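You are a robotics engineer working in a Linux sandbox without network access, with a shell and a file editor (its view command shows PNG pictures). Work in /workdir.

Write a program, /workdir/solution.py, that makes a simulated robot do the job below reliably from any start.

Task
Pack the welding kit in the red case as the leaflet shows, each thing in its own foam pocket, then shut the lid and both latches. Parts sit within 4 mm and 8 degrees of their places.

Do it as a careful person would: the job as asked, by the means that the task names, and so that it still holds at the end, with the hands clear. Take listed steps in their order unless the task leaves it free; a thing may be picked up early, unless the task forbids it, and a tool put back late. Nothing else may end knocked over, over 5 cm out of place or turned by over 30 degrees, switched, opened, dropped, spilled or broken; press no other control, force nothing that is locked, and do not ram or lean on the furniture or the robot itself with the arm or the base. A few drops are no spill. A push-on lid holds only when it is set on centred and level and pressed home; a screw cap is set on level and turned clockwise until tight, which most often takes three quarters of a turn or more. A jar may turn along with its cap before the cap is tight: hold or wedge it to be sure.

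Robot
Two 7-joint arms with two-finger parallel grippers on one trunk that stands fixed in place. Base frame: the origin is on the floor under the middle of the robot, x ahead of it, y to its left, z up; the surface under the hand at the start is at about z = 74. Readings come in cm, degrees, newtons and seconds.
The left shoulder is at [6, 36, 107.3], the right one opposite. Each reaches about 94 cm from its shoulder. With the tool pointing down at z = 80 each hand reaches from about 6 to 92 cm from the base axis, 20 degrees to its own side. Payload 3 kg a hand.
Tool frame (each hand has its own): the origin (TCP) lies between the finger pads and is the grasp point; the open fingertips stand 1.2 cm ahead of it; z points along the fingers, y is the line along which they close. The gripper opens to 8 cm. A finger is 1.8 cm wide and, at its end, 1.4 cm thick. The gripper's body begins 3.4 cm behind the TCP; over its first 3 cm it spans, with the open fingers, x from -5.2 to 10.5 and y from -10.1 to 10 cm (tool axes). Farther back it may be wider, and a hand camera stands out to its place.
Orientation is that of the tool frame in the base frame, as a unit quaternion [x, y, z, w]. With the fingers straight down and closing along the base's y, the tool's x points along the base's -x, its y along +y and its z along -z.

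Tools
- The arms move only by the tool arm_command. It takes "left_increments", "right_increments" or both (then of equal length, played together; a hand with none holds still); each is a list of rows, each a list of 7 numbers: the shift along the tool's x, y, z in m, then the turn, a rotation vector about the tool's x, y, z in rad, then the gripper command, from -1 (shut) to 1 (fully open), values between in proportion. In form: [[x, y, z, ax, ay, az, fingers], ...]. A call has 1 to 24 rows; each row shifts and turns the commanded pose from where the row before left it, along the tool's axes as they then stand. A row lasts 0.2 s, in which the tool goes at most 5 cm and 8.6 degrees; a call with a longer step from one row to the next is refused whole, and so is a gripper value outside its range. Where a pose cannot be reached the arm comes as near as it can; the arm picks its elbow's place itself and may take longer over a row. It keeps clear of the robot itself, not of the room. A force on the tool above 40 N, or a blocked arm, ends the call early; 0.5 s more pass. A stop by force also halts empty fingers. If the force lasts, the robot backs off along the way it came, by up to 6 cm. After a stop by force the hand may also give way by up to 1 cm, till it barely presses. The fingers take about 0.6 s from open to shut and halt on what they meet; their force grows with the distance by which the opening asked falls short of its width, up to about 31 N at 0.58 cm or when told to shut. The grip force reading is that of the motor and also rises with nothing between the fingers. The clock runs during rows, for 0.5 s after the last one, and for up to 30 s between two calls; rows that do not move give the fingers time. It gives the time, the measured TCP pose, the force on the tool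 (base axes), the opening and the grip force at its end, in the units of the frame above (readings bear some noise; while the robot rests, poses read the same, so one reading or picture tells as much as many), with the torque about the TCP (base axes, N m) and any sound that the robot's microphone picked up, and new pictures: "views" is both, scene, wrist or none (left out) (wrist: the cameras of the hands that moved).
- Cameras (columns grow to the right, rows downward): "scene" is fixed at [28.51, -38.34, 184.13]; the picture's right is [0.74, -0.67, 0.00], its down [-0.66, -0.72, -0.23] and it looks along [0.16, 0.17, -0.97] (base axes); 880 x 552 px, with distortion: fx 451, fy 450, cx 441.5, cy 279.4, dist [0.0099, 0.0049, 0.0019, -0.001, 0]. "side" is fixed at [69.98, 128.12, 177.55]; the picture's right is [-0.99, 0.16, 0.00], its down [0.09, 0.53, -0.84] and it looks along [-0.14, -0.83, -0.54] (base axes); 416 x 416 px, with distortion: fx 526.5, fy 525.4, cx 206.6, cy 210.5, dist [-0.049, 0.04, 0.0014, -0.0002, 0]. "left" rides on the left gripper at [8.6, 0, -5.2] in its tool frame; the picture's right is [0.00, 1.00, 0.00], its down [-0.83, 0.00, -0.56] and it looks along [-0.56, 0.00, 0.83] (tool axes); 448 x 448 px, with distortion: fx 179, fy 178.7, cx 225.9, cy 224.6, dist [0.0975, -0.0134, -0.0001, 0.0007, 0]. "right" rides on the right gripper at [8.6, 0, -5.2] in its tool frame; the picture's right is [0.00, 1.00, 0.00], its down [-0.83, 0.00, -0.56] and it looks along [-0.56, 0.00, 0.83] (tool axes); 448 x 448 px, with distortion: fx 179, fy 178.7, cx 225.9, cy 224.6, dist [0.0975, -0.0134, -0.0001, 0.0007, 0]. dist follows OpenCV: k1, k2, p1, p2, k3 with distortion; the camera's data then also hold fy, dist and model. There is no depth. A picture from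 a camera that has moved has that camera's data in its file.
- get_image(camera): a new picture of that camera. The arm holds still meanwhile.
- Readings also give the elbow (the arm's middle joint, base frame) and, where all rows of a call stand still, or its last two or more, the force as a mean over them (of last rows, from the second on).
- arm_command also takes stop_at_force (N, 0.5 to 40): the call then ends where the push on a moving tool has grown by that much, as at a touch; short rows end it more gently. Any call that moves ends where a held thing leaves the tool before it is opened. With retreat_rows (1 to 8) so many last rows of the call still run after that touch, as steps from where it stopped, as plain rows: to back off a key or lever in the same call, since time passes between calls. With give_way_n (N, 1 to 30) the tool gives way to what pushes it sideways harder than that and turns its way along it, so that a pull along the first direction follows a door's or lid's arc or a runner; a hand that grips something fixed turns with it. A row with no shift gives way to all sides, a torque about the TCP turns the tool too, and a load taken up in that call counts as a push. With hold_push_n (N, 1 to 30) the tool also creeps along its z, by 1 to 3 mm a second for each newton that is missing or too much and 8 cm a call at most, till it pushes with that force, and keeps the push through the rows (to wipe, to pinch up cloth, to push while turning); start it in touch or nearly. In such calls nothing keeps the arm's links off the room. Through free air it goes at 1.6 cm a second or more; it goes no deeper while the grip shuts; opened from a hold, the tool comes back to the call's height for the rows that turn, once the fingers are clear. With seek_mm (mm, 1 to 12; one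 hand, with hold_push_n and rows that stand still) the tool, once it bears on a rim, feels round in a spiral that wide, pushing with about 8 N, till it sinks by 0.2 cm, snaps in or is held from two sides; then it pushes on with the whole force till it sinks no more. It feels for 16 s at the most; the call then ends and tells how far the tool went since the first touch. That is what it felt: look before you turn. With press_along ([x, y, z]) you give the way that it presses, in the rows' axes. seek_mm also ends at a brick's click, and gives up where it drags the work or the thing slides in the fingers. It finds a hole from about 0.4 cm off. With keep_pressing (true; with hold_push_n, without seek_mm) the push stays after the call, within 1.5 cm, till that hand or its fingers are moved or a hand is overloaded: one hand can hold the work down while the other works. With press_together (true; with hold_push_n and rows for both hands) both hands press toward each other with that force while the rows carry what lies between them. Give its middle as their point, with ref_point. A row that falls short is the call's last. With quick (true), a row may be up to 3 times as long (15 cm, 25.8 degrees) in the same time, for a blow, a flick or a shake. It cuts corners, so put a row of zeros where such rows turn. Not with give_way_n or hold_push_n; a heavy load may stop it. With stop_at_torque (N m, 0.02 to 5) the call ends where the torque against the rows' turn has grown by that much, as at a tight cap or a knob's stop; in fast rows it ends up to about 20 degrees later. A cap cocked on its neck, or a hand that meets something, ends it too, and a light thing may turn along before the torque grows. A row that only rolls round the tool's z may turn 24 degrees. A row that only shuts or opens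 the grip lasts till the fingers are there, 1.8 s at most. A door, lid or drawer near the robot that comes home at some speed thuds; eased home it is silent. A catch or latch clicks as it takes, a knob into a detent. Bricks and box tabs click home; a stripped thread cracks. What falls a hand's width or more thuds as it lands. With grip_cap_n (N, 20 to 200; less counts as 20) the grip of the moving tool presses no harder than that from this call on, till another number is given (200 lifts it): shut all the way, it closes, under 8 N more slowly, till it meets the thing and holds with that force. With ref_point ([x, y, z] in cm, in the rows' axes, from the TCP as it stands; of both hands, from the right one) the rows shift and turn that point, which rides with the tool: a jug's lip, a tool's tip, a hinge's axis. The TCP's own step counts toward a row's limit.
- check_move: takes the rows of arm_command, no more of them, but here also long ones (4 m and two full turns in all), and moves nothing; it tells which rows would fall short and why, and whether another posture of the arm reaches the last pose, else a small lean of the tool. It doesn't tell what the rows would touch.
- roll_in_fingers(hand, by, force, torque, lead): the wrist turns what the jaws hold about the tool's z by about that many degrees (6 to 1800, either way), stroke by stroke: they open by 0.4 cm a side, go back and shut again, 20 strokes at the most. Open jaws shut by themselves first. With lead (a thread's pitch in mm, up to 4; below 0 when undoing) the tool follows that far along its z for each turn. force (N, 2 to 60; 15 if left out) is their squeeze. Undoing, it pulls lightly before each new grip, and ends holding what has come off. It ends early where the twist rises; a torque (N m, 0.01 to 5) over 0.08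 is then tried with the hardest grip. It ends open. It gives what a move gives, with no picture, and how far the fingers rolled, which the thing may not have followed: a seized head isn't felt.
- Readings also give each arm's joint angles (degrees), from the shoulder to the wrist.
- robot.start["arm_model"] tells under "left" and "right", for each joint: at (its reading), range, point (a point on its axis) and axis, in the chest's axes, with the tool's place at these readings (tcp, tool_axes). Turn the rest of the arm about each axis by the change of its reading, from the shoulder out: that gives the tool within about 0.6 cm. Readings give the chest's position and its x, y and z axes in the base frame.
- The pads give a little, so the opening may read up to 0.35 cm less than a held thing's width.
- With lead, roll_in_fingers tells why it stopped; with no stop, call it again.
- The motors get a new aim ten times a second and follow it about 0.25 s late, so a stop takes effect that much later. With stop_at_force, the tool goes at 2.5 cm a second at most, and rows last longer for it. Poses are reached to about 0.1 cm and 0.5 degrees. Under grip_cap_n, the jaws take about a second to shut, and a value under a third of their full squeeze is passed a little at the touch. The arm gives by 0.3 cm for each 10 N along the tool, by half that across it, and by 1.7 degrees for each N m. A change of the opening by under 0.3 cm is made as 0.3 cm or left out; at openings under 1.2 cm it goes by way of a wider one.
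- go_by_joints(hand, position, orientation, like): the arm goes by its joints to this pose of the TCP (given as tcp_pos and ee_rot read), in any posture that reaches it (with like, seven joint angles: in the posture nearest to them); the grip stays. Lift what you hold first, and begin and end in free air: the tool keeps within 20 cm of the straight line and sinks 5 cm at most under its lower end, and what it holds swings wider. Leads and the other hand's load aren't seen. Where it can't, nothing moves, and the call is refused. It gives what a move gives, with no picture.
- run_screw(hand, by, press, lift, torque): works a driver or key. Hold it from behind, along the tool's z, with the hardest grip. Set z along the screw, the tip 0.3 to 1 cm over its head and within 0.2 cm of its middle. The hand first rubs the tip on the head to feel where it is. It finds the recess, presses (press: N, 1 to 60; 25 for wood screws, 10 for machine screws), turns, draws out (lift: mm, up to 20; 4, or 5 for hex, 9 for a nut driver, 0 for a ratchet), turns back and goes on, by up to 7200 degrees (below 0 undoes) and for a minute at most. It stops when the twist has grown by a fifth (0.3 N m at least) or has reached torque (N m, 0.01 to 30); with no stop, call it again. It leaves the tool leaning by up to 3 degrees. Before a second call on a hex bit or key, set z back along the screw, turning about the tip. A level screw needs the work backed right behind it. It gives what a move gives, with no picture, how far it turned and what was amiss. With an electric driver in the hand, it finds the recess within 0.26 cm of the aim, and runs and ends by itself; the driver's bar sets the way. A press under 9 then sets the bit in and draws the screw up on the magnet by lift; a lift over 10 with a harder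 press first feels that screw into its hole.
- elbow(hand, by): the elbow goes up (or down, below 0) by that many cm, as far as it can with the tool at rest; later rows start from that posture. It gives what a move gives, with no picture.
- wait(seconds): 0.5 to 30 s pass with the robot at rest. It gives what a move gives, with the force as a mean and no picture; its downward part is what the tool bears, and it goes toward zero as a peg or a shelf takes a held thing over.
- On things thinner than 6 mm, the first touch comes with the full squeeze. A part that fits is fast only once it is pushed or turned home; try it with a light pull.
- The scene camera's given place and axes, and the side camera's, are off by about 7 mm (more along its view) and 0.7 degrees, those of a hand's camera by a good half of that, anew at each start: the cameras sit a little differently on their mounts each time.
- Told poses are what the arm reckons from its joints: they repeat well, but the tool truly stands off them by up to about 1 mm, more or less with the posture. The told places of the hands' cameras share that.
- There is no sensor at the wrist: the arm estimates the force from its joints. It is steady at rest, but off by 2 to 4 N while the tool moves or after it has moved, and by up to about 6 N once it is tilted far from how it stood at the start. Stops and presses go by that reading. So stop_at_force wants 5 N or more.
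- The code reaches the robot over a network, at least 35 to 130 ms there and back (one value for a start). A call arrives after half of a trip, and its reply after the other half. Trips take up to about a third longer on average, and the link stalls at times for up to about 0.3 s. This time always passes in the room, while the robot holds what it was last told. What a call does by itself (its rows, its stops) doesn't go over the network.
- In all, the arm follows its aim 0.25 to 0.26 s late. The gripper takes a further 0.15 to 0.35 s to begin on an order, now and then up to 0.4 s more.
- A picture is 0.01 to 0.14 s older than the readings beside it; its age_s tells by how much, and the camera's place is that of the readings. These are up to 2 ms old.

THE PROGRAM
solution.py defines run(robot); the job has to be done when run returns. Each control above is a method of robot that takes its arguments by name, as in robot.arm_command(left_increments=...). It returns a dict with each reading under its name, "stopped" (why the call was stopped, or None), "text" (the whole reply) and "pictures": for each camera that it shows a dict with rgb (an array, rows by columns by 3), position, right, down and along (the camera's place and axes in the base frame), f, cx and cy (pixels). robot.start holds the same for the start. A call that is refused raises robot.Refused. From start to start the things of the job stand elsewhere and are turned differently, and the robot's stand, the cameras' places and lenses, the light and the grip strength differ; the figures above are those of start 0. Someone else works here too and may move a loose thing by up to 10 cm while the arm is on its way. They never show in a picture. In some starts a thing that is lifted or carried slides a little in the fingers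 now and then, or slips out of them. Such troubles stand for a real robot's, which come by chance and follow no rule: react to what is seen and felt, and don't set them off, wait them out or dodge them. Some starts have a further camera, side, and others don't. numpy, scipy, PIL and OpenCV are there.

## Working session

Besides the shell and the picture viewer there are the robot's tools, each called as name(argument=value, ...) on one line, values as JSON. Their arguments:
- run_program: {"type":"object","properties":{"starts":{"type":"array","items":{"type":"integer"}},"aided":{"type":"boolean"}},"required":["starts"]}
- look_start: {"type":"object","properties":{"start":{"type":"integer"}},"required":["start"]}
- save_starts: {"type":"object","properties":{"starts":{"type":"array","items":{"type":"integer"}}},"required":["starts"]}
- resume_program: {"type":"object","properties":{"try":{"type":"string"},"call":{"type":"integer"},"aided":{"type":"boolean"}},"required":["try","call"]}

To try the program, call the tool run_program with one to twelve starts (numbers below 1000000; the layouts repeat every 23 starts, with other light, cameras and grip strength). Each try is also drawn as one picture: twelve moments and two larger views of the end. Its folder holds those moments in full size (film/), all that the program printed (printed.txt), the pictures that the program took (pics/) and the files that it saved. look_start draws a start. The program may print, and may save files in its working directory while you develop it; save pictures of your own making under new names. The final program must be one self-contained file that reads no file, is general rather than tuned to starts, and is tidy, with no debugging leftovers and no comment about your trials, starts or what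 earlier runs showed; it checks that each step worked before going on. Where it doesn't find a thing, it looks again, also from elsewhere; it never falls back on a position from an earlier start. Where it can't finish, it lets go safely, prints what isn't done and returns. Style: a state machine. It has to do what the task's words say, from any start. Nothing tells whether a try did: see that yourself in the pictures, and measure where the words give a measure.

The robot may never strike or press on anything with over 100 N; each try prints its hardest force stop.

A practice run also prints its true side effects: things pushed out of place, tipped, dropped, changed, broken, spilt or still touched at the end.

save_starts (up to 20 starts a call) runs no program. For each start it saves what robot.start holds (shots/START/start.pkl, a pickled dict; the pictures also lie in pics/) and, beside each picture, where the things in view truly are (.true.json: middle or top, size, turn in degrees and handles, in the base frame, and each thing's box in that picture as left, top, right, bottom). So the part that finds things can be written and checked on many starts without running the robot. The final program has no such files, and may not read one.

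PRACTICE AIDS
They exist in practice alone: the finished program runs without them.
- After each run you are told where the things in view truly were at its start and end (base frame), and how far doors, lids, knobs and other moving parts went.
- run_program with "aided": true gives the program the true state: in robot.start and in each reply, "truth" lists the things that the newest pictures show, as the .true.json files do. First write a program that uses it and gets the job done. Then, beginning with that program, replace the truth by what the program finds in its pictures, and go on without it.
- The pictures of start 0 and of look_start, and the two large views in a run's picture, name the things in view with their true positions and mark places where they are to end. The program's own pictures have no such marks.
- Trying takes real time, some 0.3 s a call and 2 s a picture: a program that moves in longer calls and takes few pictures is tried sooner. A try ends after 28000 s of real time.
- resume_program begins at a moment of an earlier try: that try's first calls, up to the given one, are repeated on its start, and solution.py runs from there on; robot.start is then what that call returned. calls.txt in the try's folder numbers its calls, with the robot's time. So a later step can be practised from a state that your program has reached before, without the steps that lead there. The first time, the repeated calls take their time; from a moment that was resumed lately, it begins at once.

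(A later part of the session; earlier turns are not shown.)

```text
 0.73 n85 d[ 0.05  0.06 -0.  ] r[-0.  -0.   0.1] z74.00
[543s cpu62 call278] PICK tape measure [ 20.1 -33.9] right yaw75 slant8 skew0 open6.1 lid105.0
   #92 hover 0.74 n169 d[ 0.    0.   -0.04] r[-0.   0.  -0.2] z73.96
   #93 load 0.50 n68 d[-0.   -0.03 -0.03] r[-0.1 -0.   1.7]
[558s cpu62 call287] CARRY 
[558s cpu62 call287] INSERT 
   #94 load 0.73 n68 d[-0.17 -0.04  0.16] r[ 0.5  0.7 -0.4]
   #94 case 1.00 n330 d[ 0.05  0.16 -0.01] r[ 0.  -0.  -0.1] z76.16
   mouth d[-0.03  0.01  0.06] r[-0.2  0.2  0. ] F[ 1.   0.8 -0.6] w4.97 q[ 11.  35.   1. 111.   2.  42.   8.] ()
   down d[-0.02 -0.    0.74] r[-0.2  0.2  0. ] F[ 0.9 -1.  -0.6] w4.97 q[ 11.  36.   1. 111.   2.  41.   8.] (False,)
[574s cpu63 call295] CHECK 
   #96 check 0.88 n66 d[-0.01  0.01 -0.08] r[-0.4  1.4  1.2] z74.88
[574s cpu63 call296] CHOOSE 
[574s cpu63 call296] SEARCH 
[574s cpu63 call296] CHOOSE welder(-3,-30,-161) woodenblo(-10,39,0) standfoot(-15,31,166) bolt(14,30)
[574s cpu63 call296] INSPECT stand foot [-15.1  31.2] left yaw-14 slant0 skew0 open3.2 lid105.0
   #97 inspect 1.00 n46 d[-0.02 -0.03 -0.  ] r[0.  0.  0.1] z74.03
[584s cpu63 call301] PICK stand foot [-15.1  31.2] left yaw-14 slant0 skew0 open3.2 lid105.0
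   #98 hover 0.98 n111 d[ 0.   -0.01 -0.04] r[ 0.  0. -0.] z73.98
   #99 load 0.86 n42 d[-0.02 -0.04 -0.03] r[-0.   0.   0.2]
[596s cpu64 call308] CARRY 
[596s cpu64 call308] INSERT 
   #100 load 0.93 n43 d[-0.14  0.1   0.07] r[ 0.2  0.1 -0.1]
   #100 case 1.00 n405 d[ 0.   -0.21  0.04] r[-0.  -0.   0.1] z76.20
   mouth d[ 0.01  0.01 -0.01] r[ 0.3  0.1 -0.3] F[0.5 0.  0. ] w1.96 q[ 47.  52.   1.  82.  -2.  47. -41.] ()
      call314 arm_command [] stopped in row 8 (left hand): the force on the tool changed by as much as was asked; the commanded pose now lies on the row's line, as far along as the tool got
   down d[ 0.03 -0.01  1.  ] r[ 0. -0.  0.] F[-0.3 -0.2  0.4] w1.96 q[ 46.  52.   1.  82.  -2.  46. -41.] (True,)
INSERT: the stand foot does not go in
[606s cpu64 call314] RECOVER 
   truth [('blue stand foot', [82.6, 6.1, 75.1], 0), ('blue stand foot', [54.7, -17.3, 77.3], 0)] [ 54.7  -17.39  78.87]
[611s cpu64 call318] CHOOSE 
[611s cpu64 call318] SEARCH 
[611s cpu64 call318] CHOOSE welder(-3,-30,-161) woodenblo(-10,39,0) bolt(14,30)
[611s cpu64 call318] SEARCH 
[611s cpu64 call318] CHOOSE welder(-3,-30,-161) woodenblo(-10,39,0) bolt(14,30)
mounts [(array([-0.23,  0.04,  0.9 ]), array([0.16, 0.26, 0.05])), (array([ 0.51,  0.35, -0.22]), array([-0.1 ,  0.04,  0.43]))]

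start 103: the program ran to its end; ended at 705 s after 369 calls; force stops 0; side effects: none; picture: runs/015_start103/film.png
truly, at the start (base frame, cm): finished welder with tied flex middle [56.1, -54.8, 76.9], turned 178.0 degrees; small cup die middle [39.3, 0.6, 75.5], turned 139.0 degrees; small nose die middle [39.9, -12.4, 75.7], turned -118.0 degrees; medium cup die middle [41.0, 7.4, 75.6], turned 180.0 degrees; medium nose die middle [50.6, 5.9, 75.8], turned 169.0 degrees; large cup die middle [69.1, 7.4, 75.7], turned -28.0 degrees; large nose die middle [70.3, 16.5, 75.9], turned -5.0 degrees; die bolt middle [39.5, 15.9, 75.6], turned -92.0 degrees; die bolt middle [61.2, 11.7, 75.6], turned -6.0 degrees; die bolt middle [36.5, 5.8, 75.6], turned 71.0 degrees; white trial coupler middle [58.1, 7.3, 75.7], turned 99.0 degrees; white trial coupler middle [78.4, 14.3, 75.7], turned -41.0 degrees; blue stand foot middle [80.2, -7.5, 75.1], turned 22.0 degrees; blue stand foot middle [57.3, 15.2, 75.1], turned 96.0 degrees; yellow tape measure middle [42.6, -43.8, 75.3], turned -79.0 degrees; pipe marker middle [63.3, -45.3, 74.7], turned -83.0 degrees
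truly, at the end (base frame, cm): finished welder with tied flex middle [62.0, -15.5, 77.5], turned -90.0 degrees; small cup die middle [39.3, 0.6, 75.5], turned 139.0 degrees; small nose die middle [47.8, -3.2, 76.3], turned -120.0 degrees; medium cup die middle [53.3, -8.5, 76.2], turned 176.0 degrees; medium nose die middle [47.9, -8.5, 76.4], turned 167.0 degrees; large cup die middle [53.3, -14.7, 76.3], turned -4.0 degrees; large nose die middle [47.9, -14.6, 76.5], turned -17.0 degrees; die bolt middle [58.7, -36.2, 76.2], turned -179.0 degrees; die bolt middle [58.7, -33.9, 76.2], turned 55.0 degrees; die bolt middle [58.8, -31.9, 76.2], turned 69.0 degrees; white trial coupler middle [59.5, -3.0, 76.3], turned 42.0 degrees; white trial coupler middle [59.5, -6.8, 76.3], turned 161.0 degrees; blue stand foot middle [80.2, -7.5, 75.1], turned 22.0 degrees; blue stand foot middle [54.5, -27.3, 76.3], turned 90.0 degrees; yellow tape measure middle [64.2, -34.0, 76.3], turned -88.0 degrees; pipe marker middle [50.9, -20.0, 76.2], turned -90.0 degrees
 cpu69 call326] CHECK 
   #101 check 0.90 n67 d[ 0.02  0.04 -0.05] r[-0.7  1.3  1.1] z74.92
[632s cpu69 call327] CHOOSE 
[632s cpu69 call327] INSPECT marker [  6.6 -26.3] right yaw7 slant0 skew0 open2.7 lid105.0
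   #102 inspect 0.81 n57 d[-0.02  0.03 -0.  ] r[-0.   0.  -0.1] z73.99
[639s cpu70 call331] PICK marker [  6.6 -26.3] right yaw6 slant0 skew0 open2.7 lid105.0
   #103 hover 0.77 n117 d[ 0.05 -0.   -0.  ] r[-0.  0.  0.] z73.99
   #104 load 0.85 n30 d[-0.    0.03 -0.01] r[ 0.  0. -0.]
[652s cpu70 call339] CARRY 
[652s cpu70 call339] INSERT 
   #105 load 0.86 n30 d[-0.05  0.01  0.04] r[0.  0.5 0. ]
   #105 case 0.96 n281 d[-0.    0.01  0.02] r[-0.  -0.1  0. ] z76.20
   mouth d[ 0.01 -0.02 -0.04] r[0.1 0.  0.1] F[-0.5  0.7  1.7] w1.43 q[ 19.  23.   1. 140.  -1.  16.  20.] ()
   down d[ 0.02 -0.02  0.64] r[ 0.1  0.  -0. ] F[-0.8  1.   1.5] w1.43 q[ 19.  24.   0. 140.  -1.  16.  20.] (False,)
[663s cpu70 call346] CHECK 
   #107 check 0.88 n44 d[ 0.02  0.01 -0.11] r[-0.2  0.7  0. ] z75.39
[664s cpu71 call347] CHOOSE 
[664s cpu71 call347] INSPECT stand foot [ 0.8 34.2] right yaw96 slant0 skew0 open3.2 lid105.0
   #108 inspect 1.00 n45 d[-0.11 -0.06 -0.  ] r[-0.  -0.  -0.2] z73.99
[673s cpu71 call352] PICK stand foot [ 0.7 34.2] right yaw96 slant0 skew0 open3.2 lid105.0
   #109 hover 0.97 n109 d[-0.  0.  0.] r[-0.  0.  0.] z73.99
   #110 load 0.77 n31 d[-0.01  0.05 -0.03] r[ 0.   0.  -0.3]
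[685s cpu72 call359] CARRY 
[685s cpu72 call359] INSERT 
   #111 load 0.91 n30 d[-0.03  0.    0.  ] r[-0.1  0.6 -0.1]
   #111 case 0.99 n215 d[ 0.05 -0.04  0.03] r[-0.   0.1 -0.1] z76.23
   mouth d[-0.    0.04 -0.03] r[-0.   0.1  0.1] F[-0.3  0.9  1.9] w1.98 q[  7.  22.  -1. 138.   1.  20. -84.] ()
      call366 arm_command [] stopped in row 16 (right hand): the force on the tool changed by as much as was asked; the commanded pose now lies on the row's line, as far along as the tool got
   down d[ 0.06  0.04 -0.01] r[-0.   0.1  0.1] F[-0.9 -0.1  1.7] w1.98 q[  7.  24.  -0. 138.   1.  18. -84.] (True,)
[704s cpu73 call368] CHECK 
   #113 check 0.99 n56 d[ 0.01  0.01 -0.01] r[-1.1  0.5 -0.1] z75.22
[705s cpu73 call369] CHOOSE 
[705s cpu73 call369] SEARCH 
[705s cpu73 call369] CHOOSE woodenblo(-11,39,0) key(19,-14,-89)
CHOOSE: the key cannot be reached
[705s cpu74 call369] RECOVER 
[705s cpu74 call369] CHOOSE woodenblo(-11,39,0) key(19,-14,-89)
mounts [(array([-0.13, -0.04, -0.43]), array([-0.1 ,  0.24, -0.12])), (array([ 0.24,  0.3 , -0.67]), array([-0.09, -0.  , -0.13]))]

start 104: the program ran to its end; ended at 678 s after 377 calls; force stops 0; side effects: none; picture: runs/015_start104/film.png
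truly, at the start (base frame, cm): finished welder with tied flex middle [47.9, -45.1, 76.9], turned 177.0 degrees; small cup die middle [46.1, 17.6, 75.5], turned -43.0 degrees; small nose die middle [46.6, 26.8, 75.7], turned -76.0 degrees; medium cup die middle [65.9, 2.7, 75.6], turned -102.0 degrees; medium nose die middle [29.5, 14.8, 75.8], turned -57.0 degrees; large cup die middle [28.2, -3.0, 75.7], turned -119.0 degrees; large nose die middle [29.5, 22.9, 75.9], turned -77.0 degrees; die bolt middle [39.8, 15.6, 75.6], turned -143.0 degrees; die bolt middle [51.1, 26.7, 75.6], turned -108.0 degrees; die bolt middle [29.2, 33.2, 75.6], turned 171.0 degrees; white trial coupler middle [68.3, 37.3, 75.7], turned -166.0 degrees; white trial coupler middle [54.0, 34.5, 75.7], turned 6.0 degrees; blue stand foot middle [54.6, 19.6, 75.1], turned 117.0 degrees; blue stand foot middle [63.2, 27.4, 75.1], turned -97.0 degrees; yellow tape measure middle [28.9, -25.0, 75.3], turned -111.0 degrees; pipe marker middle [55.5, -32.8, 74.7], turned -103.0 degrees
truly, at the end (base frame, cm): finished welder with tied flex middle [52.1, -5.6, 77.5], turned -90.0 degrees; small cup die middle [43.3, 6.8, 76.1], turned 14.0 degrees; small nose die middle [37.8, 6.8, 76.3], turned -82.0 degrees; medium cup die middle [65.9, 2.7, 75.6], turned -102.0 degrees; medium nose die middle [37.9, 1.6, 76.4], turned -73.0 degrees; large cup die middle [29.2, -11.2, 75.7], turned -117.0 degrees; large nose die middle [37.9, -4.7, 76.5], turned -69.0 degrees; die bolt middle [48.8, -24.1, 76.2], turned 149.0 degrees; die bolt middle [48.7, -21.8, 76.2], turned -113.0 degrees; die bolt middle [48.7, -26.3, 76.2], turned -80.0 degrees; white trial coupler middle [49.5, 3.1, 76.3], turned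 14.0 degrees; white trial coupler middle [49.5, 6.9, 76.3], turned 60.0 degrees; blue stand foot middle [44.5, -17.3, 76.3], turned 90.0 degrees; blue stand foot middle [37.6, -17.6, 76.8], turned 90.0 degrees; yellow tape measure middle [54.0, -23.9, 76.3], turned -90.0 degrees; pipe marker middle [40.9, -9.9, 76.2], turned -90.0 degrees
. 150.  -1.  11.  38.] ()
   down d[0.03 0.01 0.61] r[-0.1  0.1 -0. ] F[0.2 1.9 1.2] w1.41 q[ 37.  20.   1. 150.  -1.  10.  38.] (False,)
[596s cpu67 call331] CHECK 
   #102 check 0.77 n48 d[ 0.03  0.07 -0.01] r[-1.7  1.8  0.2] z75.44
[597s cpu67 call332] CHOOSE 
[597s cpu68 call332] INSPECT stand foot [ 8.  28.7] left yaw-63 slant0 skew0 open3.2 lid105.0
   #103 inspect 0.99 n52 d[ 0.05 -0.03 -0.  ] r[-0.  0.  0.] z73.97
[606s cpu68 call337] PICK stand foot [ 8.  28.7] left yaw-63 slant0 skew0 open3.2 lid105.0
   #104 hover 0.96 n116 d[ 0.   -0.01 -0.05] r[ 0.   0.  -0.1] z73.92
   #105 load 0.95 n55 d[-0.01 -0.05 -0.01] r[0.  0.  0.7]
[620s cpu69 call345] CARRY 
[620s cpu69 call345] INSERT 
   #106 load 0.95 n54 d[-0.01  0.05 -0.01] r[0.5 0.4 0. ]
   #106 case 1.00 n173 d[ 0.01 -0.13  0.07] r[-0.1  0.1 -0.2] z76.22
   mouth d[-0.02 -0.02 -0.08] r[ 0.2 -0.2  0.3] F[-0.2 -0.3  0. ] w1.96 q[ 54.  46.   2.  94.  -2.  41. -32.] ()
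   down d[-0.   -0.06 -0.13] r[ 0.2 -0.1  0.3] F[-0.7  0.8  4.8] w1.96 q[ 54.  47.   2.  93.  -2.  40. -32.] (False,)
[638s cpu69 call354] CHECK 
   #108 check 1.00 n55 d[ 0.01 -0.06 -0.14] r[0.7 0.2 0.5] z75.08
[639s cpu70 call355] CHOOSE 
[639s cpu70 call355] INSPECT stand foot [16.6 36.5] left yaw84 slant0 skew0 open3.2 lid105.0
   #109 inspect 1.00 n43 d[ 0.02  0.02 -0.  ] r[-0.   0.  -0.4] z73.99
[649s cpu72 call360] PICK stand foot [16.6 36.5] left yaw83 slant0 skew0 open3.2 lid105.0
   #110 hover 0.96 n107 d[ 0.    0.   -0.01] r[-0.  0.  0.] z73.98
   #111 load 0.94 n44 d[-0.01  0.03 -0.02] r[-0.   0.   0.2]
[661s cpu72 call367] CARRY 
[661s cpu73 call367] INSERT 
   #112 load 0.94 n42 d[-0.25 -0.04  0.04] r[-0.2  0.5 -0.4]
   #112 case 0.99 n85 d[-0.02 -0.06 -0.07] r[-0.  -0.   0.1] z76.16
   mouth d[ 0.05 -0.07 -0.01] r[ 0.1  0.1 -0.1] F[0.1 1.1 0.3] w1.96 q[ 58.  37.   2. 110.  -2.  33. -29.] ()
      call374 arm_command [] stopped in row 6 (left hand): the force on the tool changed by as much as was asked; the commanded pose now lies on the row's line, as far along as the tool got
   down d[ 0.09 -0.05  1.03] r[-0.4  0.1 -0.2] F[0.5 0.8 1. ] w1.96 q[ 58.  37.   2. 110.  -2.  32. -29.] (True,)
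[677s cpu73 call376] CHECK 
   #114 check 0.59 n56 d[-0.02 -0.    0.23] r[-1.5 -1.2  0.1] z75.39
[678s cpu73 call377] CHOOSE 
[678s cpu73 call377] SEARCH 
[678s cpu73 call377] CHOOSE woodenblo(-11,38,0)
mounts [(array([ 0.46,  0.14, -0.31]), array([-0.26, -0.1 ,  0.08])), (array([-0.22,  0.02,  0.43]), array([-0.07, -0.21,  0.56]))]

start 105: the program ran to its end; ended at 629 s after 329 calls; force stops 0; side effects: none; picture: runs/015_start105/film.png
truly, at the start (base frame, cm): finished welder with tied flex middle [48.9, -65.1, 76.9], turned -177.0 degrees; small cup die middle [75.8, -10.5, 75.5], turned -20.0 degrees; small nose die middle [29.7, -26.2, 75.7], turned 5.0 degrees; medium cup die middle [32.8, -4.3, 75.6], turned -84.0 degrees; medium nose die middle [48.5, 7.7, 75.8], turned 152.0 degrees; large cup die middle [41.3, 15.8, 75.7], turned -170.0 degrees; large nose die middle [76.4, 1.0, 75.9], turned 70.0 degrees; die bolt middle [42.1, 4.8, 75.6], turned 133.0 degrees; die bolt middle [41.7, -5.5, 75.6], turned 20.0 degrees; die bolt middle [28.3, 4.8, 75.6], turned 25.0 degrees; white trial coupler middle [66.5, -6.0, 75.7], turned 158.0 degrees; white trial coupler middle [67.9, 5.3, 75.7], turned -48.0 degrees; blue stand foot middle [52.2, -1.9, 75.1], turned -131.0 degrees; blue stand foot middle [74.2, -28.1, 75.1], turned 59.0 degrees; yellow tape measure middle [42.4, -54.5, 75.3], turned -101.0 degrees; pipe marker middle [72.4, -43.7, 74.7], turned -161.0 degrees
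truly, at the end (base frame, cm): finished welder with tied flex middle [48.9, -65.1, 76.9], turned -177.0 degrees; small nose die middle [37.9, -13.2, 76.3], turned 14.0 degrees; medium cup die middle [43.3, -18.5, 76.2], turned -87.0 degrees; medium nose die middle [37.9, -18.6, 76.4], turned 143.0 degrees; large cup die middle [41.3, 15.8, 75.7], turned -170.0 degrees; large nose die middle [37.9, -24.7, 76.5], turned 155.0 degrees; die bolt middle [48.7, -44.1, 76.2], turned 80.0 degrees; die bolt middle [48.7, -42.0, 76.2], turned 22.0 degrees; die bolt middle [48.7, -46.4, 76.2], turned -60.0 degrees; white trial coupler middle [49.4, -16.8, 76.3], turned -36.0 degrees; white trial coupler middle [49.6, -13.0, 76.3], turned 10.0 degrees; blue stand foot middle [44.2, -37.3, 77.3], turned 91.0 degrees; blue stand foot middle [74.2, -28.1, 75.1], turned 59.0 degrees; yellow tape measure middle [54.1, -44.0, 76.3], turned -91.0 degrees; pipe marker middle [72.4, -43.7, 74.7], turned -161.0 degrees; orange die key middle [71.5, -57.3, 74.8], turned 180.0 degrees
-0.  -0.  -0.4] z73.95
[568s cpu57 call292] PICK tape measure [ -4.2 -25.5] right yaw-11 slant0 skew0 open6.1 lid105.0
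   #86 hover 0.78 n153 d[ 0. -0.  0.] r[ 0.  0. -0.] z73.95
   #87 load 0.59 n68 d[-0.   -0.03  0.01] r[-0.   0.  -1.7]
[580s cpu57 call299] CARRY 
[580s cpu57 call299] INSERT 
   #88 load 0.84 n68 d[-0.17  0.04  0.11] r[0.1 0.6 0.6]
   #88 case 0.96 n312 d[-0.03 -0.01  0.03] r[ 0.1 -0.   0. ] z76.21
   mouth d[-0.01  0.02  0.05] r[-0.4 -0.2 -0.3] F[ 0.2  0.3 -1.7] w4.94 q[-10.  21.  -0. 140.  -1.  18.  -7.] ()
   down d[0.01 0.02 0.74] r[-0.4 -0.2 -0.3] F[ 0.   0.1 -2.7] w4.94 q[ -9.  23.  -0. 140.  -1.  18.  -7.] (False,)
[592s cpu57 call306] CHECK 
   #90 check 0.92 n67 d[ 0.01  0.   -0.11] r[ 0.1  1.  -0.2] z74.88
[592s cpu57 call307] CHOOSE 
[592s cpu57 call307] SEARCH 
[592s cpu57 call307] CHOOSE welder(2,-36,-177) woodenblo(-11,38,0) standfoot(5,27,49) key(20,-28,0)
[592s cpu58 call307] INSPECT stand foot [ 5.5 27. ] right yaw49 slant0 skew0 open3.2 lid105.0
   #91 inspect 0.99 n48 d[ 0.02  0.   -0.  ] r[-0.   0.  -0.2] z74.00
[600s cpu58 call311] PICK stand foot [ 5.5 27. ] right yaw49 slant0 skew0 open3.2 lid105.0
   #92 hover 0.96 n112 d[ 0.    0.01 -0.04] r[-0.   0.  -0.1] z73.96
   #93 load 0.95 n49 d[-0.03  0.01 -0.03] r[-0.   0.   0.1]
[612s cpu59 call318] CARRY 
[612s cpu59 call318] INSERT 
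   #94 load 0.95 n48 d[-0.09 -0.1   0.07] r[-0.2  0.4 -0.4]
   #94 case 0.99 n403 d[ 0.01 -0.07 -0.01] r[-0.1 -0.1 -0.1] z76.20
   mouth d[-0.02  0.08  0.04] r[-0.1  0.2 -0. ] F[-0.9  0.5  0.5] w1.98 q[ -2.  13.  -2. 157.   2.  10.  84.] ()
      call325 arm_command [] stopped in row 6 (right hand): the force on the tool changed by as much as was asked; the commanded pose now lies on the row's line, as far along as the tool got
   down d[-0.    0.07  1.01] r[ 0.1  0.3 -0.1] F[-1.3  0.2  1. ] w1.98 q[ -2.  13.  -2. 157.   3.  10.  84.] (True,)
INSERT: the stand foot does not go in
[624s cpu59 call325] RECOVER 
   truth [('blue stand foot', [44.4, -37.3, 77.3], 0), ('blue stand foot', [74.2, -28.1, 75.1], 0)] [ 44.4  -38.79  78.89]
[629s cpu59 call329] CHOOSE 
[629s cpu59 call329] SEARCH 
[629s cpu59 call329] CHOOSE welder(2,-36,-177) woodenblo(-11,38,0) key(20,-28,0)
CHOOSE: the key cannot be reached
[629s cpu60 call329] RECOVER 
[629s cpu60 call329] CHOOSE welder(2,-36,-177) woodenblo(-11,38,0) key(20,-28,0)
mounts [(array([ 0.39, -0.34, -0.09]), array([-0.01,  0.18,  0.2 ])), (array([-0.33, -0.55,  0.43]), array([-0.27,  0.3 , -0.17]))]

start 106: the program ran to its end; ended at 557 s after 302 calls; force stops 0; side effects: none; picture: runs/015_start106/film.png
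truly, at the start (base frame, cm): finished welder with tied flex middle [42.9, -43.0, 76.9], turned 180.0 degrees; small cup die middle [53.2, 34.4, 75.5], turned 162.0 degrees; small nose die middle [42.7, 21.1, 75.7], turned -29.0 degrees; medium cup die middle [51.3, 26.7, 75.6], turned 0.0 degrees; medium nose die middle [29.1, -2.1, 75.8], turned -15.0 degrees; large cup die middle [27.2, 35.8, 75.7], turned 61.0 degrees; large nose die middle [33.0, 15.2, 75.9], turned 96.0 degrees; die bolt middle [34.5, 36.4, 75.6], turned -80.0 degrees; die bolt middle [53.9, 21.4, 75.6], turned -146.0 degrees; die bolt middle [57.2, 13.6, 75.6], turned 53.0 degrees; white trial coupler middle [29.5, 28.6, 75.7], turned -88.0 degrees; white trial coupler middle [33.4, 23.5, 75.7], turned 46.0 degrees; blue stand foot middle [74.8, 7.8, 75.1], turned 130.0 degrees; blue stand foot middle [43.9, 13.4, 75.1], turned -173.0 degrees; yellow tape measure middle [32.3, -33.1, 75.3], turned 89.0 degrees; pipe marker middle [42.8, -31.4, 74.7], turned -84.0 degrees
truly, at the end (base frame, cm): finished welder with tied flex middle [52.1, -5.6, 77.5], turned -90.0 degrees; small cup die middle [53.2, 34.4, 75.5], turned 162.0 degrees; small nose die middle [37.8, 6.8, 76.3], turned -30.0 degrees; medium cup die middle [43.3, 1.4, 76.2], turned -2.0 degrees; medium nose die middle [37.9, 1.6, 76.4], turned -26.0 degrees; large cup die middle [27.2, 35.8, 75.7], turned 61.0 degrees; large nose die middle [37.8, -4.7, 76.5], turned 79.0 degrees; die bolt middle [48.6, -24.1, 76.2], turned -140.0 degrees; die bolt middle [48.7, -21.8, 76.2], turned -149.0 degrees; die bolt middle [57.2, 13.6, 75.6], turned 53.0 degrees; white trial coupler middle [49.6, 7.1, 76.3], turned 148.0 degrees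; white trial coupler middle [31.7, 14.2, 75.7], turned 46.0 degrees; blue stand foot middle [74.8, 7.8, 75.1], turned 130.0 degrees; blue stand foot middle [44.5, -17.4, 76.3], turned 90.0 degrees; yellow tape measure middle [54.0, -24.0, 76.3], turned 178.0 degrees; pipe marker middle [42.8, -31.4, 74.7], turned -84.0 degrees
 n66 d[-0.02 -0.03 -0.09] r[ 0.7 -0.4 -0.5] z74.90
[493s cpu60 call264] CHOOSE 
[493s cpu61 call264] INSPECT marker [ -6.7 -22.5] right yaw-174 slant0 skew0 open2.1 lid105.0
   #83 inspect 0.58 n57 d[ 0.04 -0.01  0.  ] r[ 0.  -0.   0.1] z73.94
[504s cpu61 call271] PICK marker [ -6.7 -22.6] right yaw-174 slant0 skew0 open2.1 lid105.0
   #84 hover 0.56 n119 d[-0.08 -0.    0.03] r[ 0. -0. -0.] z73.96
      call276 arm_command [] stopped in row 12 (right hand): the force on the tool changed by as much as was asked; the commanded pose now lies on the row's line, as far along as the tool got
PICK: the right arm did not get through (stopped in row 12 (right hand): the force on the tool changed by as much as was asked; the commanded pose now lies on the row's line, as far along as the tool got)
[517s cpu62 call276] RECOVER 
   truth [('pipe marker', [42.8, -31.4, 74.7], 0)] [ 39.72 -31.79  75.56]
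[520s cpu62 call279] CHOOSE woodenblo(-10,39,0) standfoot(-3,22,7) marker(-7,-23,96)
[520s cpu62 call279] INSPECT stand foot [-2.6 22.4] left yaw7 slant0 skew0 open2.6 lid105.0
   #87 inspect 1.00 n43 d[ 0.    0.03 -0.  ] r[-0.  0. -0.] z73.99
[531s cpu62 call284] PICK stand foot [-2.6 22.5] left yaw7 slant0 skew0 open2.6 lid105.0
   #88 hover 0.95 n107 d[ 0.01  0.01 -0.07] r[-0.  0.  0.] z73.92
   #89 load 0.93 n55 d[-0.02 -0.07 -0.01] r[-0.   0.   0.2]
[542s cpu63 call291] CARRY 
[542s cpu63 call291] INSERT 
   #90 load 0.95 n52 d[-0.15  0.04 -0.01] r[ 0.2  0.2 -0. ]
   #90 case 0.99 n231 d[ 0.01 -0.05  0.01] r[-0. -0. -0.] z76.21
   mouth d[-0.01  0.02 -0.05] r[-0.  -0.1  0.2] F[-1.3  0.2 -0.4] w1.98 q[ 55.  46.   1.  94.  -1.  41. -33.] ()
      call298 arm_command [] stopped in row 8 (left hand): the force on the tool changed by as much as was asked; the commanded pose now lies on the row's line, as far along as the tool got
   down d[0.02 0.01 0.93] r[-0.  -0.1  0.2] F[-1.4  0.7  0.7] w1.98 q[ 55.  46.   1.  94.  -1.  40. -33.] (True,)
INSERT: the stand foot does not go in
[552s cpu63 call298] RECOVER 
   truth [('blue stand foot', [74.8, 7.8, 75.1], 0), ('blue stand foot', [44.5, -17.3, 77.3], 0)] [ 44.53 -20.34  78.75]
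[557s cpu63 call302] CHOOSE 
[557s cpu63 call302] SEARCH 
[557s cpu63 call302] CHOOSE woodenblo(-10,39,0) marker(-7,-23,96)
[557s cpu63 call302] SEARCH 
[557s cpu63 call302] CHOOSE woodenblo(-10,39,0) marker(-7,-23,96)
mounts [(array([ 0.53,  0.33, -0.27]), array([-0.42,  0.08, -0.28])), (array([ 0.09, -0.09,  0.6 ]), array([ 0.49,  0.42, -0.1 ]))]

start 107: the program ran to its end; ended at 643 s after 342 calls; force stops 0; side effects: none; picture: runs/015_start107/film.png
truly, at the start (base frame, cm): finished welder with tied flex middle [56.2, -37.4, 76.9], turned 175.0 degrees; small cup die middle [38.8, 29.2, 75.5], turned -155.0 degrees; small nose die middle [73.3, 35.1, 75.7], turned 24.0 degrees; medium cup die middle [64.0, 26.8, 75.6], turned -45.0 degrees; medium nose die middle [74.2, 19.9, 75.8], turned -83.0 degrees; large cup die middle [56.2, 18.3, 75.7], turned -59.0 degrees; large nose die middle [48.6, 14.2, 75.9], turned 0.0 degrees; die bolt middle [40.8, 36.2, 75.6], turned 144.0 degrees; die bolt middle [49.8, 41.3, 75.6], turned -102.0 degrees; die bolt middle [62.0, 34.6, 75.6], turned -129.0 degrees; white trial coupler middle [39.6, 20.2, 75.7], turned -10.0 degrees; white trial coupler middle [46.9, 35.1, 75.7], turned 171.0 degrees; blue stand foot middle [65.0, 19.1, 75.1], turned 37.0 degrees; blue stand foot middle [84.6, 4.9, 75.1], turned -80.0 degrees; yellow tape measure middle [38.9, 1.2, 75.3], turned 71.0 degrees; pipe marker middle [38.7, -14.0, 74.7], turned -12.0 degrees
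truly, at the end (base frame, cm): finished welder with tied flex middle [56.2, -37.4, 76.9], turned 175.0 degrees; small cup die middle [38.8, 29.2, 75.5], turned -155.0 degrees; small nose die middle [47.9, 6.8, 76.3], turned -32.0 degrees; medium cup die middle [53.3, 1.5, 76.2], turned -43.0 degrees; medium nose die middle [48.0, 1.5, 76.4], turned -33.0 degrees; large cup die middle [53.3, -4.7, 76.3], turned -61.0 degrees; large nose die middle [47.9, -4.6, 76.5], turned 9.0 degrees; die bolt middle [58.6, -21.7, 76.2], turned 143.0 degrees; die bolt middle [58.8, -26.4, 76.3], turned 162.0 degrees; die bolt middle [58.6, -24.2, 76.2], turned 175.0 degrees; white trial coupler middle [59.6, 3.1, 76.3], turned 33.0 degrees; white trial coupler middle [59.6, 6.9, 76.3], turned -136.0 degrees; blue stand foot middle [54.4, -17.3, 76.3], turned -90.0 degrees; blue stand foot middle [84.6, 4.9, 75.1], turned -80.0 degrees; yellow tape measure middle [64.2, -24.0, 76.3], turned -91.0 degrees; pipe marker middle [50.9, -10.0, 76.2], turned -90.0 degrees
.  14.] (True,)
[573s cpu59 call301] CHECK 
   #96 check 0.87 n67 d[ 0.03  0.03 -0.05] r[-0.5  0.8 -0.4] z74.89
[574s cpu59 call302] CHOOSE 
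[574s cpu59 call302] INSPECT marker [-17.7  -5. ] right yaw78 slant0 skew0 open2.7 lid105.0
   #97 inspect 0.90 n44 d[ 0.   -0.05 -0.  ] r[-0.   0.  -0.3] z73.99
[578s cpu60 call305] PICK marker [-17.7  -5. ] right yaw78 slant0 skew0 open2.7 lid105.0
   #98 hover 0.83 n104 d[-0.01  0.02 -0.01] r[-0.   0.  -0.1] z73.98
   #99 load 0.82 n30 d[ 0.   -0.02  0.02] r[-0.  -0.  -0.1]
[590s cpu60 call312] CARRY 
[590s cpu60 call312] INSERT 
   #100 load 0.76 n28 d[-0.17  0.    0.  ] r[-0.1  0.5 -0.1]
   #100 case 0.97 n353 d[ 0.   -0.02  0.09] r[-0.1 -0.  -0.1] z76.23
   mouth d[-0.    0.03 -0.01] r[ 0.1  0.  -0.1] F[-2.1 -0.3  1.6] w1.41 q[ 30.  27.   0. 132.   0.  21.  30.] ()
   down d[0.01 0.02 0.63] r[ 0.1  0.  -0.1] F[-1.  -0.6  2.3] w1.41 q[ 30.  28.   0. 132.   0.  20.  30.] (False,)
[602s cpu60 call319] CHECK 
   #102 check 0.88 n47 d[-0.02  0.01 -0.16] r[-0.2 -0.4 -0. ] z75.36
[603s cpu60 call320] CHOOSE 
[603s cpu61 call320] INSPECT stand foot [ 8.5 28.1] left yaw37 slant0 skew0 open3.2 lid105.0
   #103 inspect 1.00 n44 d[-0.01  0.04 -0.  ] r[-0.   0.   0.1] z73.98
[612s cpu61 call325] PICK stand foot [ 8.5 28.1] left yaw37 slant0 skew0 open3.2 lid105.0
   #104 hover 0.95 n108 d[ 0.01 -0.   -0.06] r[-0.   0.  -0.1] z73.92
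   #105 load 0.93 n54 d[-0.02  0.09 -0.01] r[-0.1  0.  -0.2]
[624s cpu61 call332] CARRY 
[624s cpu61 call332] INSERT 
   #106 load 0.94 n52 d[-0.02 -0.14  0.06] r[-0.1  0.3 -0.2]
   #106 case 1.00 n308 d[-0.12  0.09 -0.04] r[0.1 0.  0.1] z76.19
   mouth d[ 0.07 -0.03  0.  ] r[ 0.   0.1 -0.1] F[ 0.2 -1.1 -0.9] w1.98 q[ 48.  56.   1.  74.  -1.  50. -40.] ()
      call339 arm_command [] stopped in row 16 (left hand): the force on the tool changed by as much as was asked; the commanded pose now lies on the row's line, as far along as the tool got
   down d[ 0.12 -0.08 -0.04] r[ 0.   0.1 -0.1] F[ 1.5 -1.4  0.8] w1.98 q[ 48.  57.   1.  73.  -1.  49. -40.] (True,)
[643s cpu62 call341] CHECK 
   #108 check 0.99 n55 d[-0.03 -0.02 -0.14] r[ 0.7 -1.  -0.1] z75.05
[643s cpu62 call342] CHOOSE 
[643s cpu62 call342] SEARCH 
[643s cpu62 call342] CHOOSE welder(0,-29,175) woodenblo(-10,39,0)
[643s cpu62 call342] SEARCH 
[643s cpu62 call342] CHOOSE welder(0,-29,175) woodenblo(-10,39,0)
mounts [(array([ 0.17, -0.37,  1.34]), array([-0.03,  0.23,  0.01])), (array([-0.15,  0.24, -0.07]), array([-0.44, -0.11,  0.06]))]

start 108: the program ran to its end; ended at 547 s after 282 calls; force stops 0; side effects: none; picture: runs/015_start108/film.png
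truly, at the start (base frame, cm): finished welder with tied flex middle [48.7, -48.2, 76.9], turned 172.0 degrees; small cup die middle [33.2, -0.5, 75.5], turned 132.0 degrees; small nose die middle [41.3, 11.6, 75.7], turned -124.0 degrees; medium cup die middle [60.0, 9.5, 75.6], turned -59.0 degrees; medium nose die middle [33.0, -8.1, 75.8], turned 80.0 degrees; large cup die middle [55.3, 21.3, 75.7], turned 109.0 degrees; large nose die middle [49.4, 10.5, 75.9], turned 47.0 degrees; die bolt middle [41.2, 31.8, 75.6], turned -146.0 degrees; die bolt middle [63.0, 18.9, 75.6], turned -94.0 degrees; die bolt middle [69.5, 26.5, 75.6], turned -25.0 degrees; white trial coupler middle [36.0, 15.7, 75.7], turned -93.0 degrees; white trial coupler middle [60.2, 28.3, 75.7], turned -79.0 degrees; blue stand foot middle [79.1, 1.7, 75.1], turned 131.0 degrees; blue stand foot middle [73.5, 17.8, 75.1], turned 97.0 degrees; yellow tape measure middle [33.5, -30.7, 75.3], turned 167.0 degrees; orange die key middle [72.8, -48.1, 74.8], turned 125.0 degrees
truly, at the end (base frame, cm): finished welder with tied flex middle [57.0, -10.6, 77.5], turned -90.0 degrees; small cup die middle [33.2, -0.5, 75.5], turned 132.0 degrees; small nose die middle [42.9, 1.8, 76.3], turned -118.0 degrees; medium cup die middle [60.0, 9.5, 75.6], turned -59.0 degrees; medium nose die middle [42.9, -3.5, 76.4], turned 75.0 degrees; large cup die middle [55.3, 21.3, 75.7], turned 109.0 degrees; large nose die middle [49.4, 10.5, 75.9], turned 47.0 degrees; die bolt middle [53.7, -26.9, 76.2], turned -143.0 degrees; die bolt middle [53.6, -29.0, 76.2], turned -37.0 degrees; die bolt middle [53.7, -31.1, 76.2], turned -149.0 degrees; white trial coupler middle [54.4, -1.8, 76.3], turned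 -172.0 degrees; white trial coupler middle [54.4, 2.0, 76.3], turned -168.0 degrees; blue stand foot middle [79.1, 1.7, 75.1], turned 131.0 degrees; blue stand foot middle [73.4, 17.9, 75.1], turned 97.0 degrees; yellow tape measure middle [59.0, -29.1, 76.3], turned -90.0 degrees; pipe marker middle [73.3, -29.2, 74.7], turned -57.0 degrees
 mouth d[-0.   -0.03  0.09] r[-0.1 -0.2 -0.1] F[-3.4  0.4  1.1] w1.22 q[ 54.  73.   1.  43.   2.  56. -22.] ()
   down d[ 0.05 -0.03  0.18] r[-0.1 -0.2 -0.1] F[-2.   0.3  2.8] w1.22 q[ 54.  76.   1.  40.   2.  56. -22.] (False,)
[463s cpu56 call239] CHECK 
   #73 check 0.94 n61 d[-0.01  0.01 -0.05] r[-0.4 -0.2  0. ] z74.49
[464s cpu57 call240] CHOOSE 
[464s cpu58 call240] INSPECT tape measure [-18.1 -16.8] right yaw77 slant22 skew0 open6.1 lid105.0
   #74 inspect 0.89 n61 d[-0.   -0.02 -0.  ] r[-0.   0.   0.4] z74.01
[478s cpu58 call247] PICK tape measure [-18.1 -16.8] right yaw77 slant22 skew0 open6.1 lid105.0
   #75 hover 0.87 n146 d[ 0.   -0.01 -0.03] r[-0.  0.  0.] z73.98
   #76 load 0.75 n65 d[0.01 0.04 0.05] r[ 0.1  0.  -0.2]
[490s cpu58 call254] CARRY 
[490s cpu58 call254] INSERT 
   #77 load 0.81 n65 d[ 0.06  0.02 -0.03] r[-0.2  1.5  0.1]
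   #77 case 0.97 n69 d[-0.09 -0.12  0.04] r[-0.  -0.1  0.1] z76.19
   mouth d[ 0.02 -0.02  0.  ] r[0.1 0.  0.1] F[2.6 0.2 0.4] w4.97 q[  17.   27.   -7.  142.    5.  -11. -174.] ()
   down d[ 0.03 -0.05  0.89] r[0.1 0.2 0.1] F[2.9 0.2 0.4] w4.97 q[  16.   28.   -7.  142.    5.  -11. -174.] (False,)
[506s cpu59 call263] CHECK 
   #79 check 0.94 n65 d[ 0.01 -0.03  0.04] r[ 0.5 -1.8 -0.2] z75.02
[507s cpu59 call264] CHOOSE 
CHOOSE: the marker cannot be reached
[507s cpu60 call264] RECOVER 
[507s cpu60 call264] CHOOSE woodenblo(-11,39,0) standfoot(22,32,98) key(18,-30,-54) marker(22,-15,-58)
[507s cpu60 call264] INSPECT stand foot [21.9 31.9] left yaw-82 slant0 skew0 open3.2 lid105.0
   #80 inspect 0.96 n52 d[-0.   -0.02 -0.  ] r[-0.  -0.  -0.9] z74.00
[522s cpu60 call270] PICK stand foot [21.9 31.9] left yaw-83 slant0 skew0 open3.2 lid105.0
   #81 hover 0.97 n116 d[ 0.01 -0.   -0.05] r[ 0.  -0.  -0.1] z73.95
   #82 load 0.92 n44 d[-0.02  0.03 -0.01] r[ 0.1  0.  -0.2]
[537s cpu61 call278] CARRY 
[537s cpu61 call278] INSERT 
INSERT: the left arm has no clear way
[537s cpu66 call278] RECOVER 
   truth [('blue stand foot', [79.1, 1.7, 75.1], 0), ('blue stand foot', [73.4, 17.8, 80.3], 0)] [73.38 18.02 81.81]
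[547s cpu66 call282] CHOOSE 
[547s cpu66 call282] SEARCH 
[547s cpu66 call282] CHOOSE woodenblo(-11,39,0) key(18,-30,-54) marker(22,-15,-58)
CHOOSE: the key cannot be reached
[547s cpu73 call282] RECOVER 
[547s cpu73 call282] CHOOSE woodenblo(-11,39,0) key(18,-30,-54) marker(22,-15,-58)
mounts [(array([ 0.24,  0.45, -0.04]), array([-0.  ,  0.28,  0.28])), (array([ 0.01, -0.31,  0.31]), array([-0.07, -0.13,  0.2 ]))]

start 109: the program ran to its end; ended at 436 s after 236 calls; force stops 0; side effects: none; picture: runs/015_start109/film.png
truly, at the start (base frame, cm): finished welder with tied flex middle [42.9, -45.2, 76.9], turned 178.0 degrees; small cup die middle [49.6, 28.4, 75.5], turned 161.0 degrees; small nose die middle [30.6, 17.4, 75.7], turned 26.0 degrees; medium cup die middle [29.2, 6.9, 75.6], turned -107.0 degrees; medium nose die middle [29.9, 36.1, 75.8], turned -159.0 degrees; large cup die middle [56.9, 21.3, 75.7], turned 76.0 degrees; large nose die middle [48.9, 17.8, 75.9], turned 63.0 degrees; die bolt middle [64.4, 35.9, 75.6], turned -136.0 degrees; die bolt middle [73.3, 22.3, 75.6], turned 113.0 degrees; die bolt middle [28.6, 1.8, 75.6], turned -31.0 degrees; white trial coupler middle [57.7, 29.9, 75.7], turned -164.0 degrees; white trial coupler middle [37.8, 22.3, 75.7], turned 102.0 degrees; blue stand foot middle [70.9, -10.2, 75.1], turned 106.0 degrees; blue stand foot middle [69.5, 1.0, 75.1], turned -13.0 degrees; yellow tape measure middle [63.4, -21.7, 75.3], turned -159.0 degrees; pipe marker middle [49.1, -32.2, 74.7], turned 103.0 degrees
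truly, at the end (base frame, cm): finished welder with tied flex middle [52.0, -5.4, 77.5], turned -90.0 degrees; small cup die middle [43.3, 6.9, 76.1], turned 98.0 degrees; small nose die middle [37.9, 6.8, 76.3], turned 24.0 degrees; medium cup die middle [29.2, 6.9, 75.6], turned -107.0 degrees; medium nose die middle [37.8, 1.5, 76.4], turned -174.0 degrees; large cup die middle [56.9, 21.3, 75.7], turned 76.0 degrees; large nose die middle [37.9, -4.6, 76.5], turned 72.0 degrees; die bolt middle [64.4, 35.9, 75.6], turned -136.0 degrees; die bolt middle [73.3, 22.3, 75.6], turned 113.0 degrees; die bolt middle [48.7, -21.7, 76.2], turned -20.0 degrees; white trial coupler middle [49.5, 7.1, 76.3], turned 105.0 degrees; white trial coupler middle [31.5, 23.8, 75.7], turned 106.0 degrees; blue stand foot middle [70.9, -10.2, 75.1], turned 106.0 degrees; blue stand foot middle [69.5, 1.0, 75.1], turned -13.0 degrees; yellow tape measure middle [63.4, -21.7, 75.3], turned -159.0 degrees; pipe marker middle [49.1, -32.2, 74.7], turned 103.0 degrees
[-2.2  0.8  0. ] z74.31
[398s cpu55 call217] CHOOSE 
[398s cpu56 call217] INSPECT bolt [17.9 45. ] left yaw72 slant15 skew0 open2.5 lid105.0
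INSPECT: the left arm has no clear way
[398s cpu61 call217] RECOVER 
   truth [('die bolt', [64.4, 35.9, 75.6], 0), ('die bolt', [73.3, 22.3, 75.6], 0), ('die bolt', [48.7, -21.7, 76.2], 0)] [ 48.75 -21.78  83.73]
[407s cpu61 call220] CHOOSE woodenblo(-10,39,0) key(24,-28,-10) marker(2,-23,105) bolt(18,45) bolt(27,31)
[407s cpu62 call220] INSPECT bolt [17.9 45. ] left yaw72 slant15 skew0 open2.5 lid105.0
INSPECT: the left arm has no clear way
[407s cpu67 call220] RECOVER 
   truth [('die bolt', [64.4, 35.9, 75.6], 0), ('die bolt', [73.3, 22.3, 75.6], 0), ('die bolt', [48.7, -21.7, 76.2], 0)] [ 48.81 -21.74  89.76]
[416s cpu67 call223] CHOOSE woodenblo(-10,39,0) key(24,-28,-10) marker(2,-23,105) bolt(18,45) bolt(27,31)
[416s cpu67 call223] SEARCH 
[416s cpu67 call223] CHOOSE woodenblo(-10,39,0) key(24,-28,-10) marker(2,-23,105) bolt(18,45) bolt(27,31)
[416s cpu67 call223] INSPECT marker [  2.4 -23.2] right yaw15 slant0 skew0 open2.7 lid105.0
   #77 inspect 0.81 n57 d[ 0.02  0.04 -0.  ] r[ 0.  -0.  -1.4] z73.98
[426s cpu68 call229] PICK marker [  2.5 -23.2] right yaw13 slant0 skew0 open2.7 lid105.0
   #78 hover 0.86 n119 d[ 0.01  0.   -0.03] r[ 0. -0. -0.] z73.95
      call233 arm_command [] stopped in row 12 (right hand): the force on the tool changed by as much as was asked; the commanded pose now lies on the row's line, as far along as the tool got
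PICK: the right arm did not get through (stopped in row 12 (right hand): the force on the tool changed by as much as was asked; the commanded pose now lies on the row's line, as far along as the tool got)
[433s cpu68 call233] RECOVER 
   truth [('pipe marker', [49.1, -32.2, 74.7], 0)] [ 49.03 -32.17  75.54]
[436s cpu68 call236] CHOOSE woodenblo(-10,39,0) key(24,-28,-10) marker(2,-23,103) bolt(18,45) bolt(27,31)
[436s cpu68 call236] SEARCH 
[436s cpu68 call236] CHOOSE woodenblo(-10,39,0) key(24,-28,-10) marker(2,-23,103) bolt(18,45) bolt(27,31)
[436s cpu68 call236] SEARCH 
[436s cpu68 call236] CHOOSE woodenblo(-10,39,0) key(24,-28,-10) marker(2,-23,103) bolt(18,45) bolt(27,31)
CHOOSE: the key cannot be reached
[436s cpu69 call236] RECOVER 
[436s cpu69 call236] CHOOSE woodenblo(-10,39,0) key(24,-28,-10) marker(2,-23,103) bolt(18,45) bolt(27,31)
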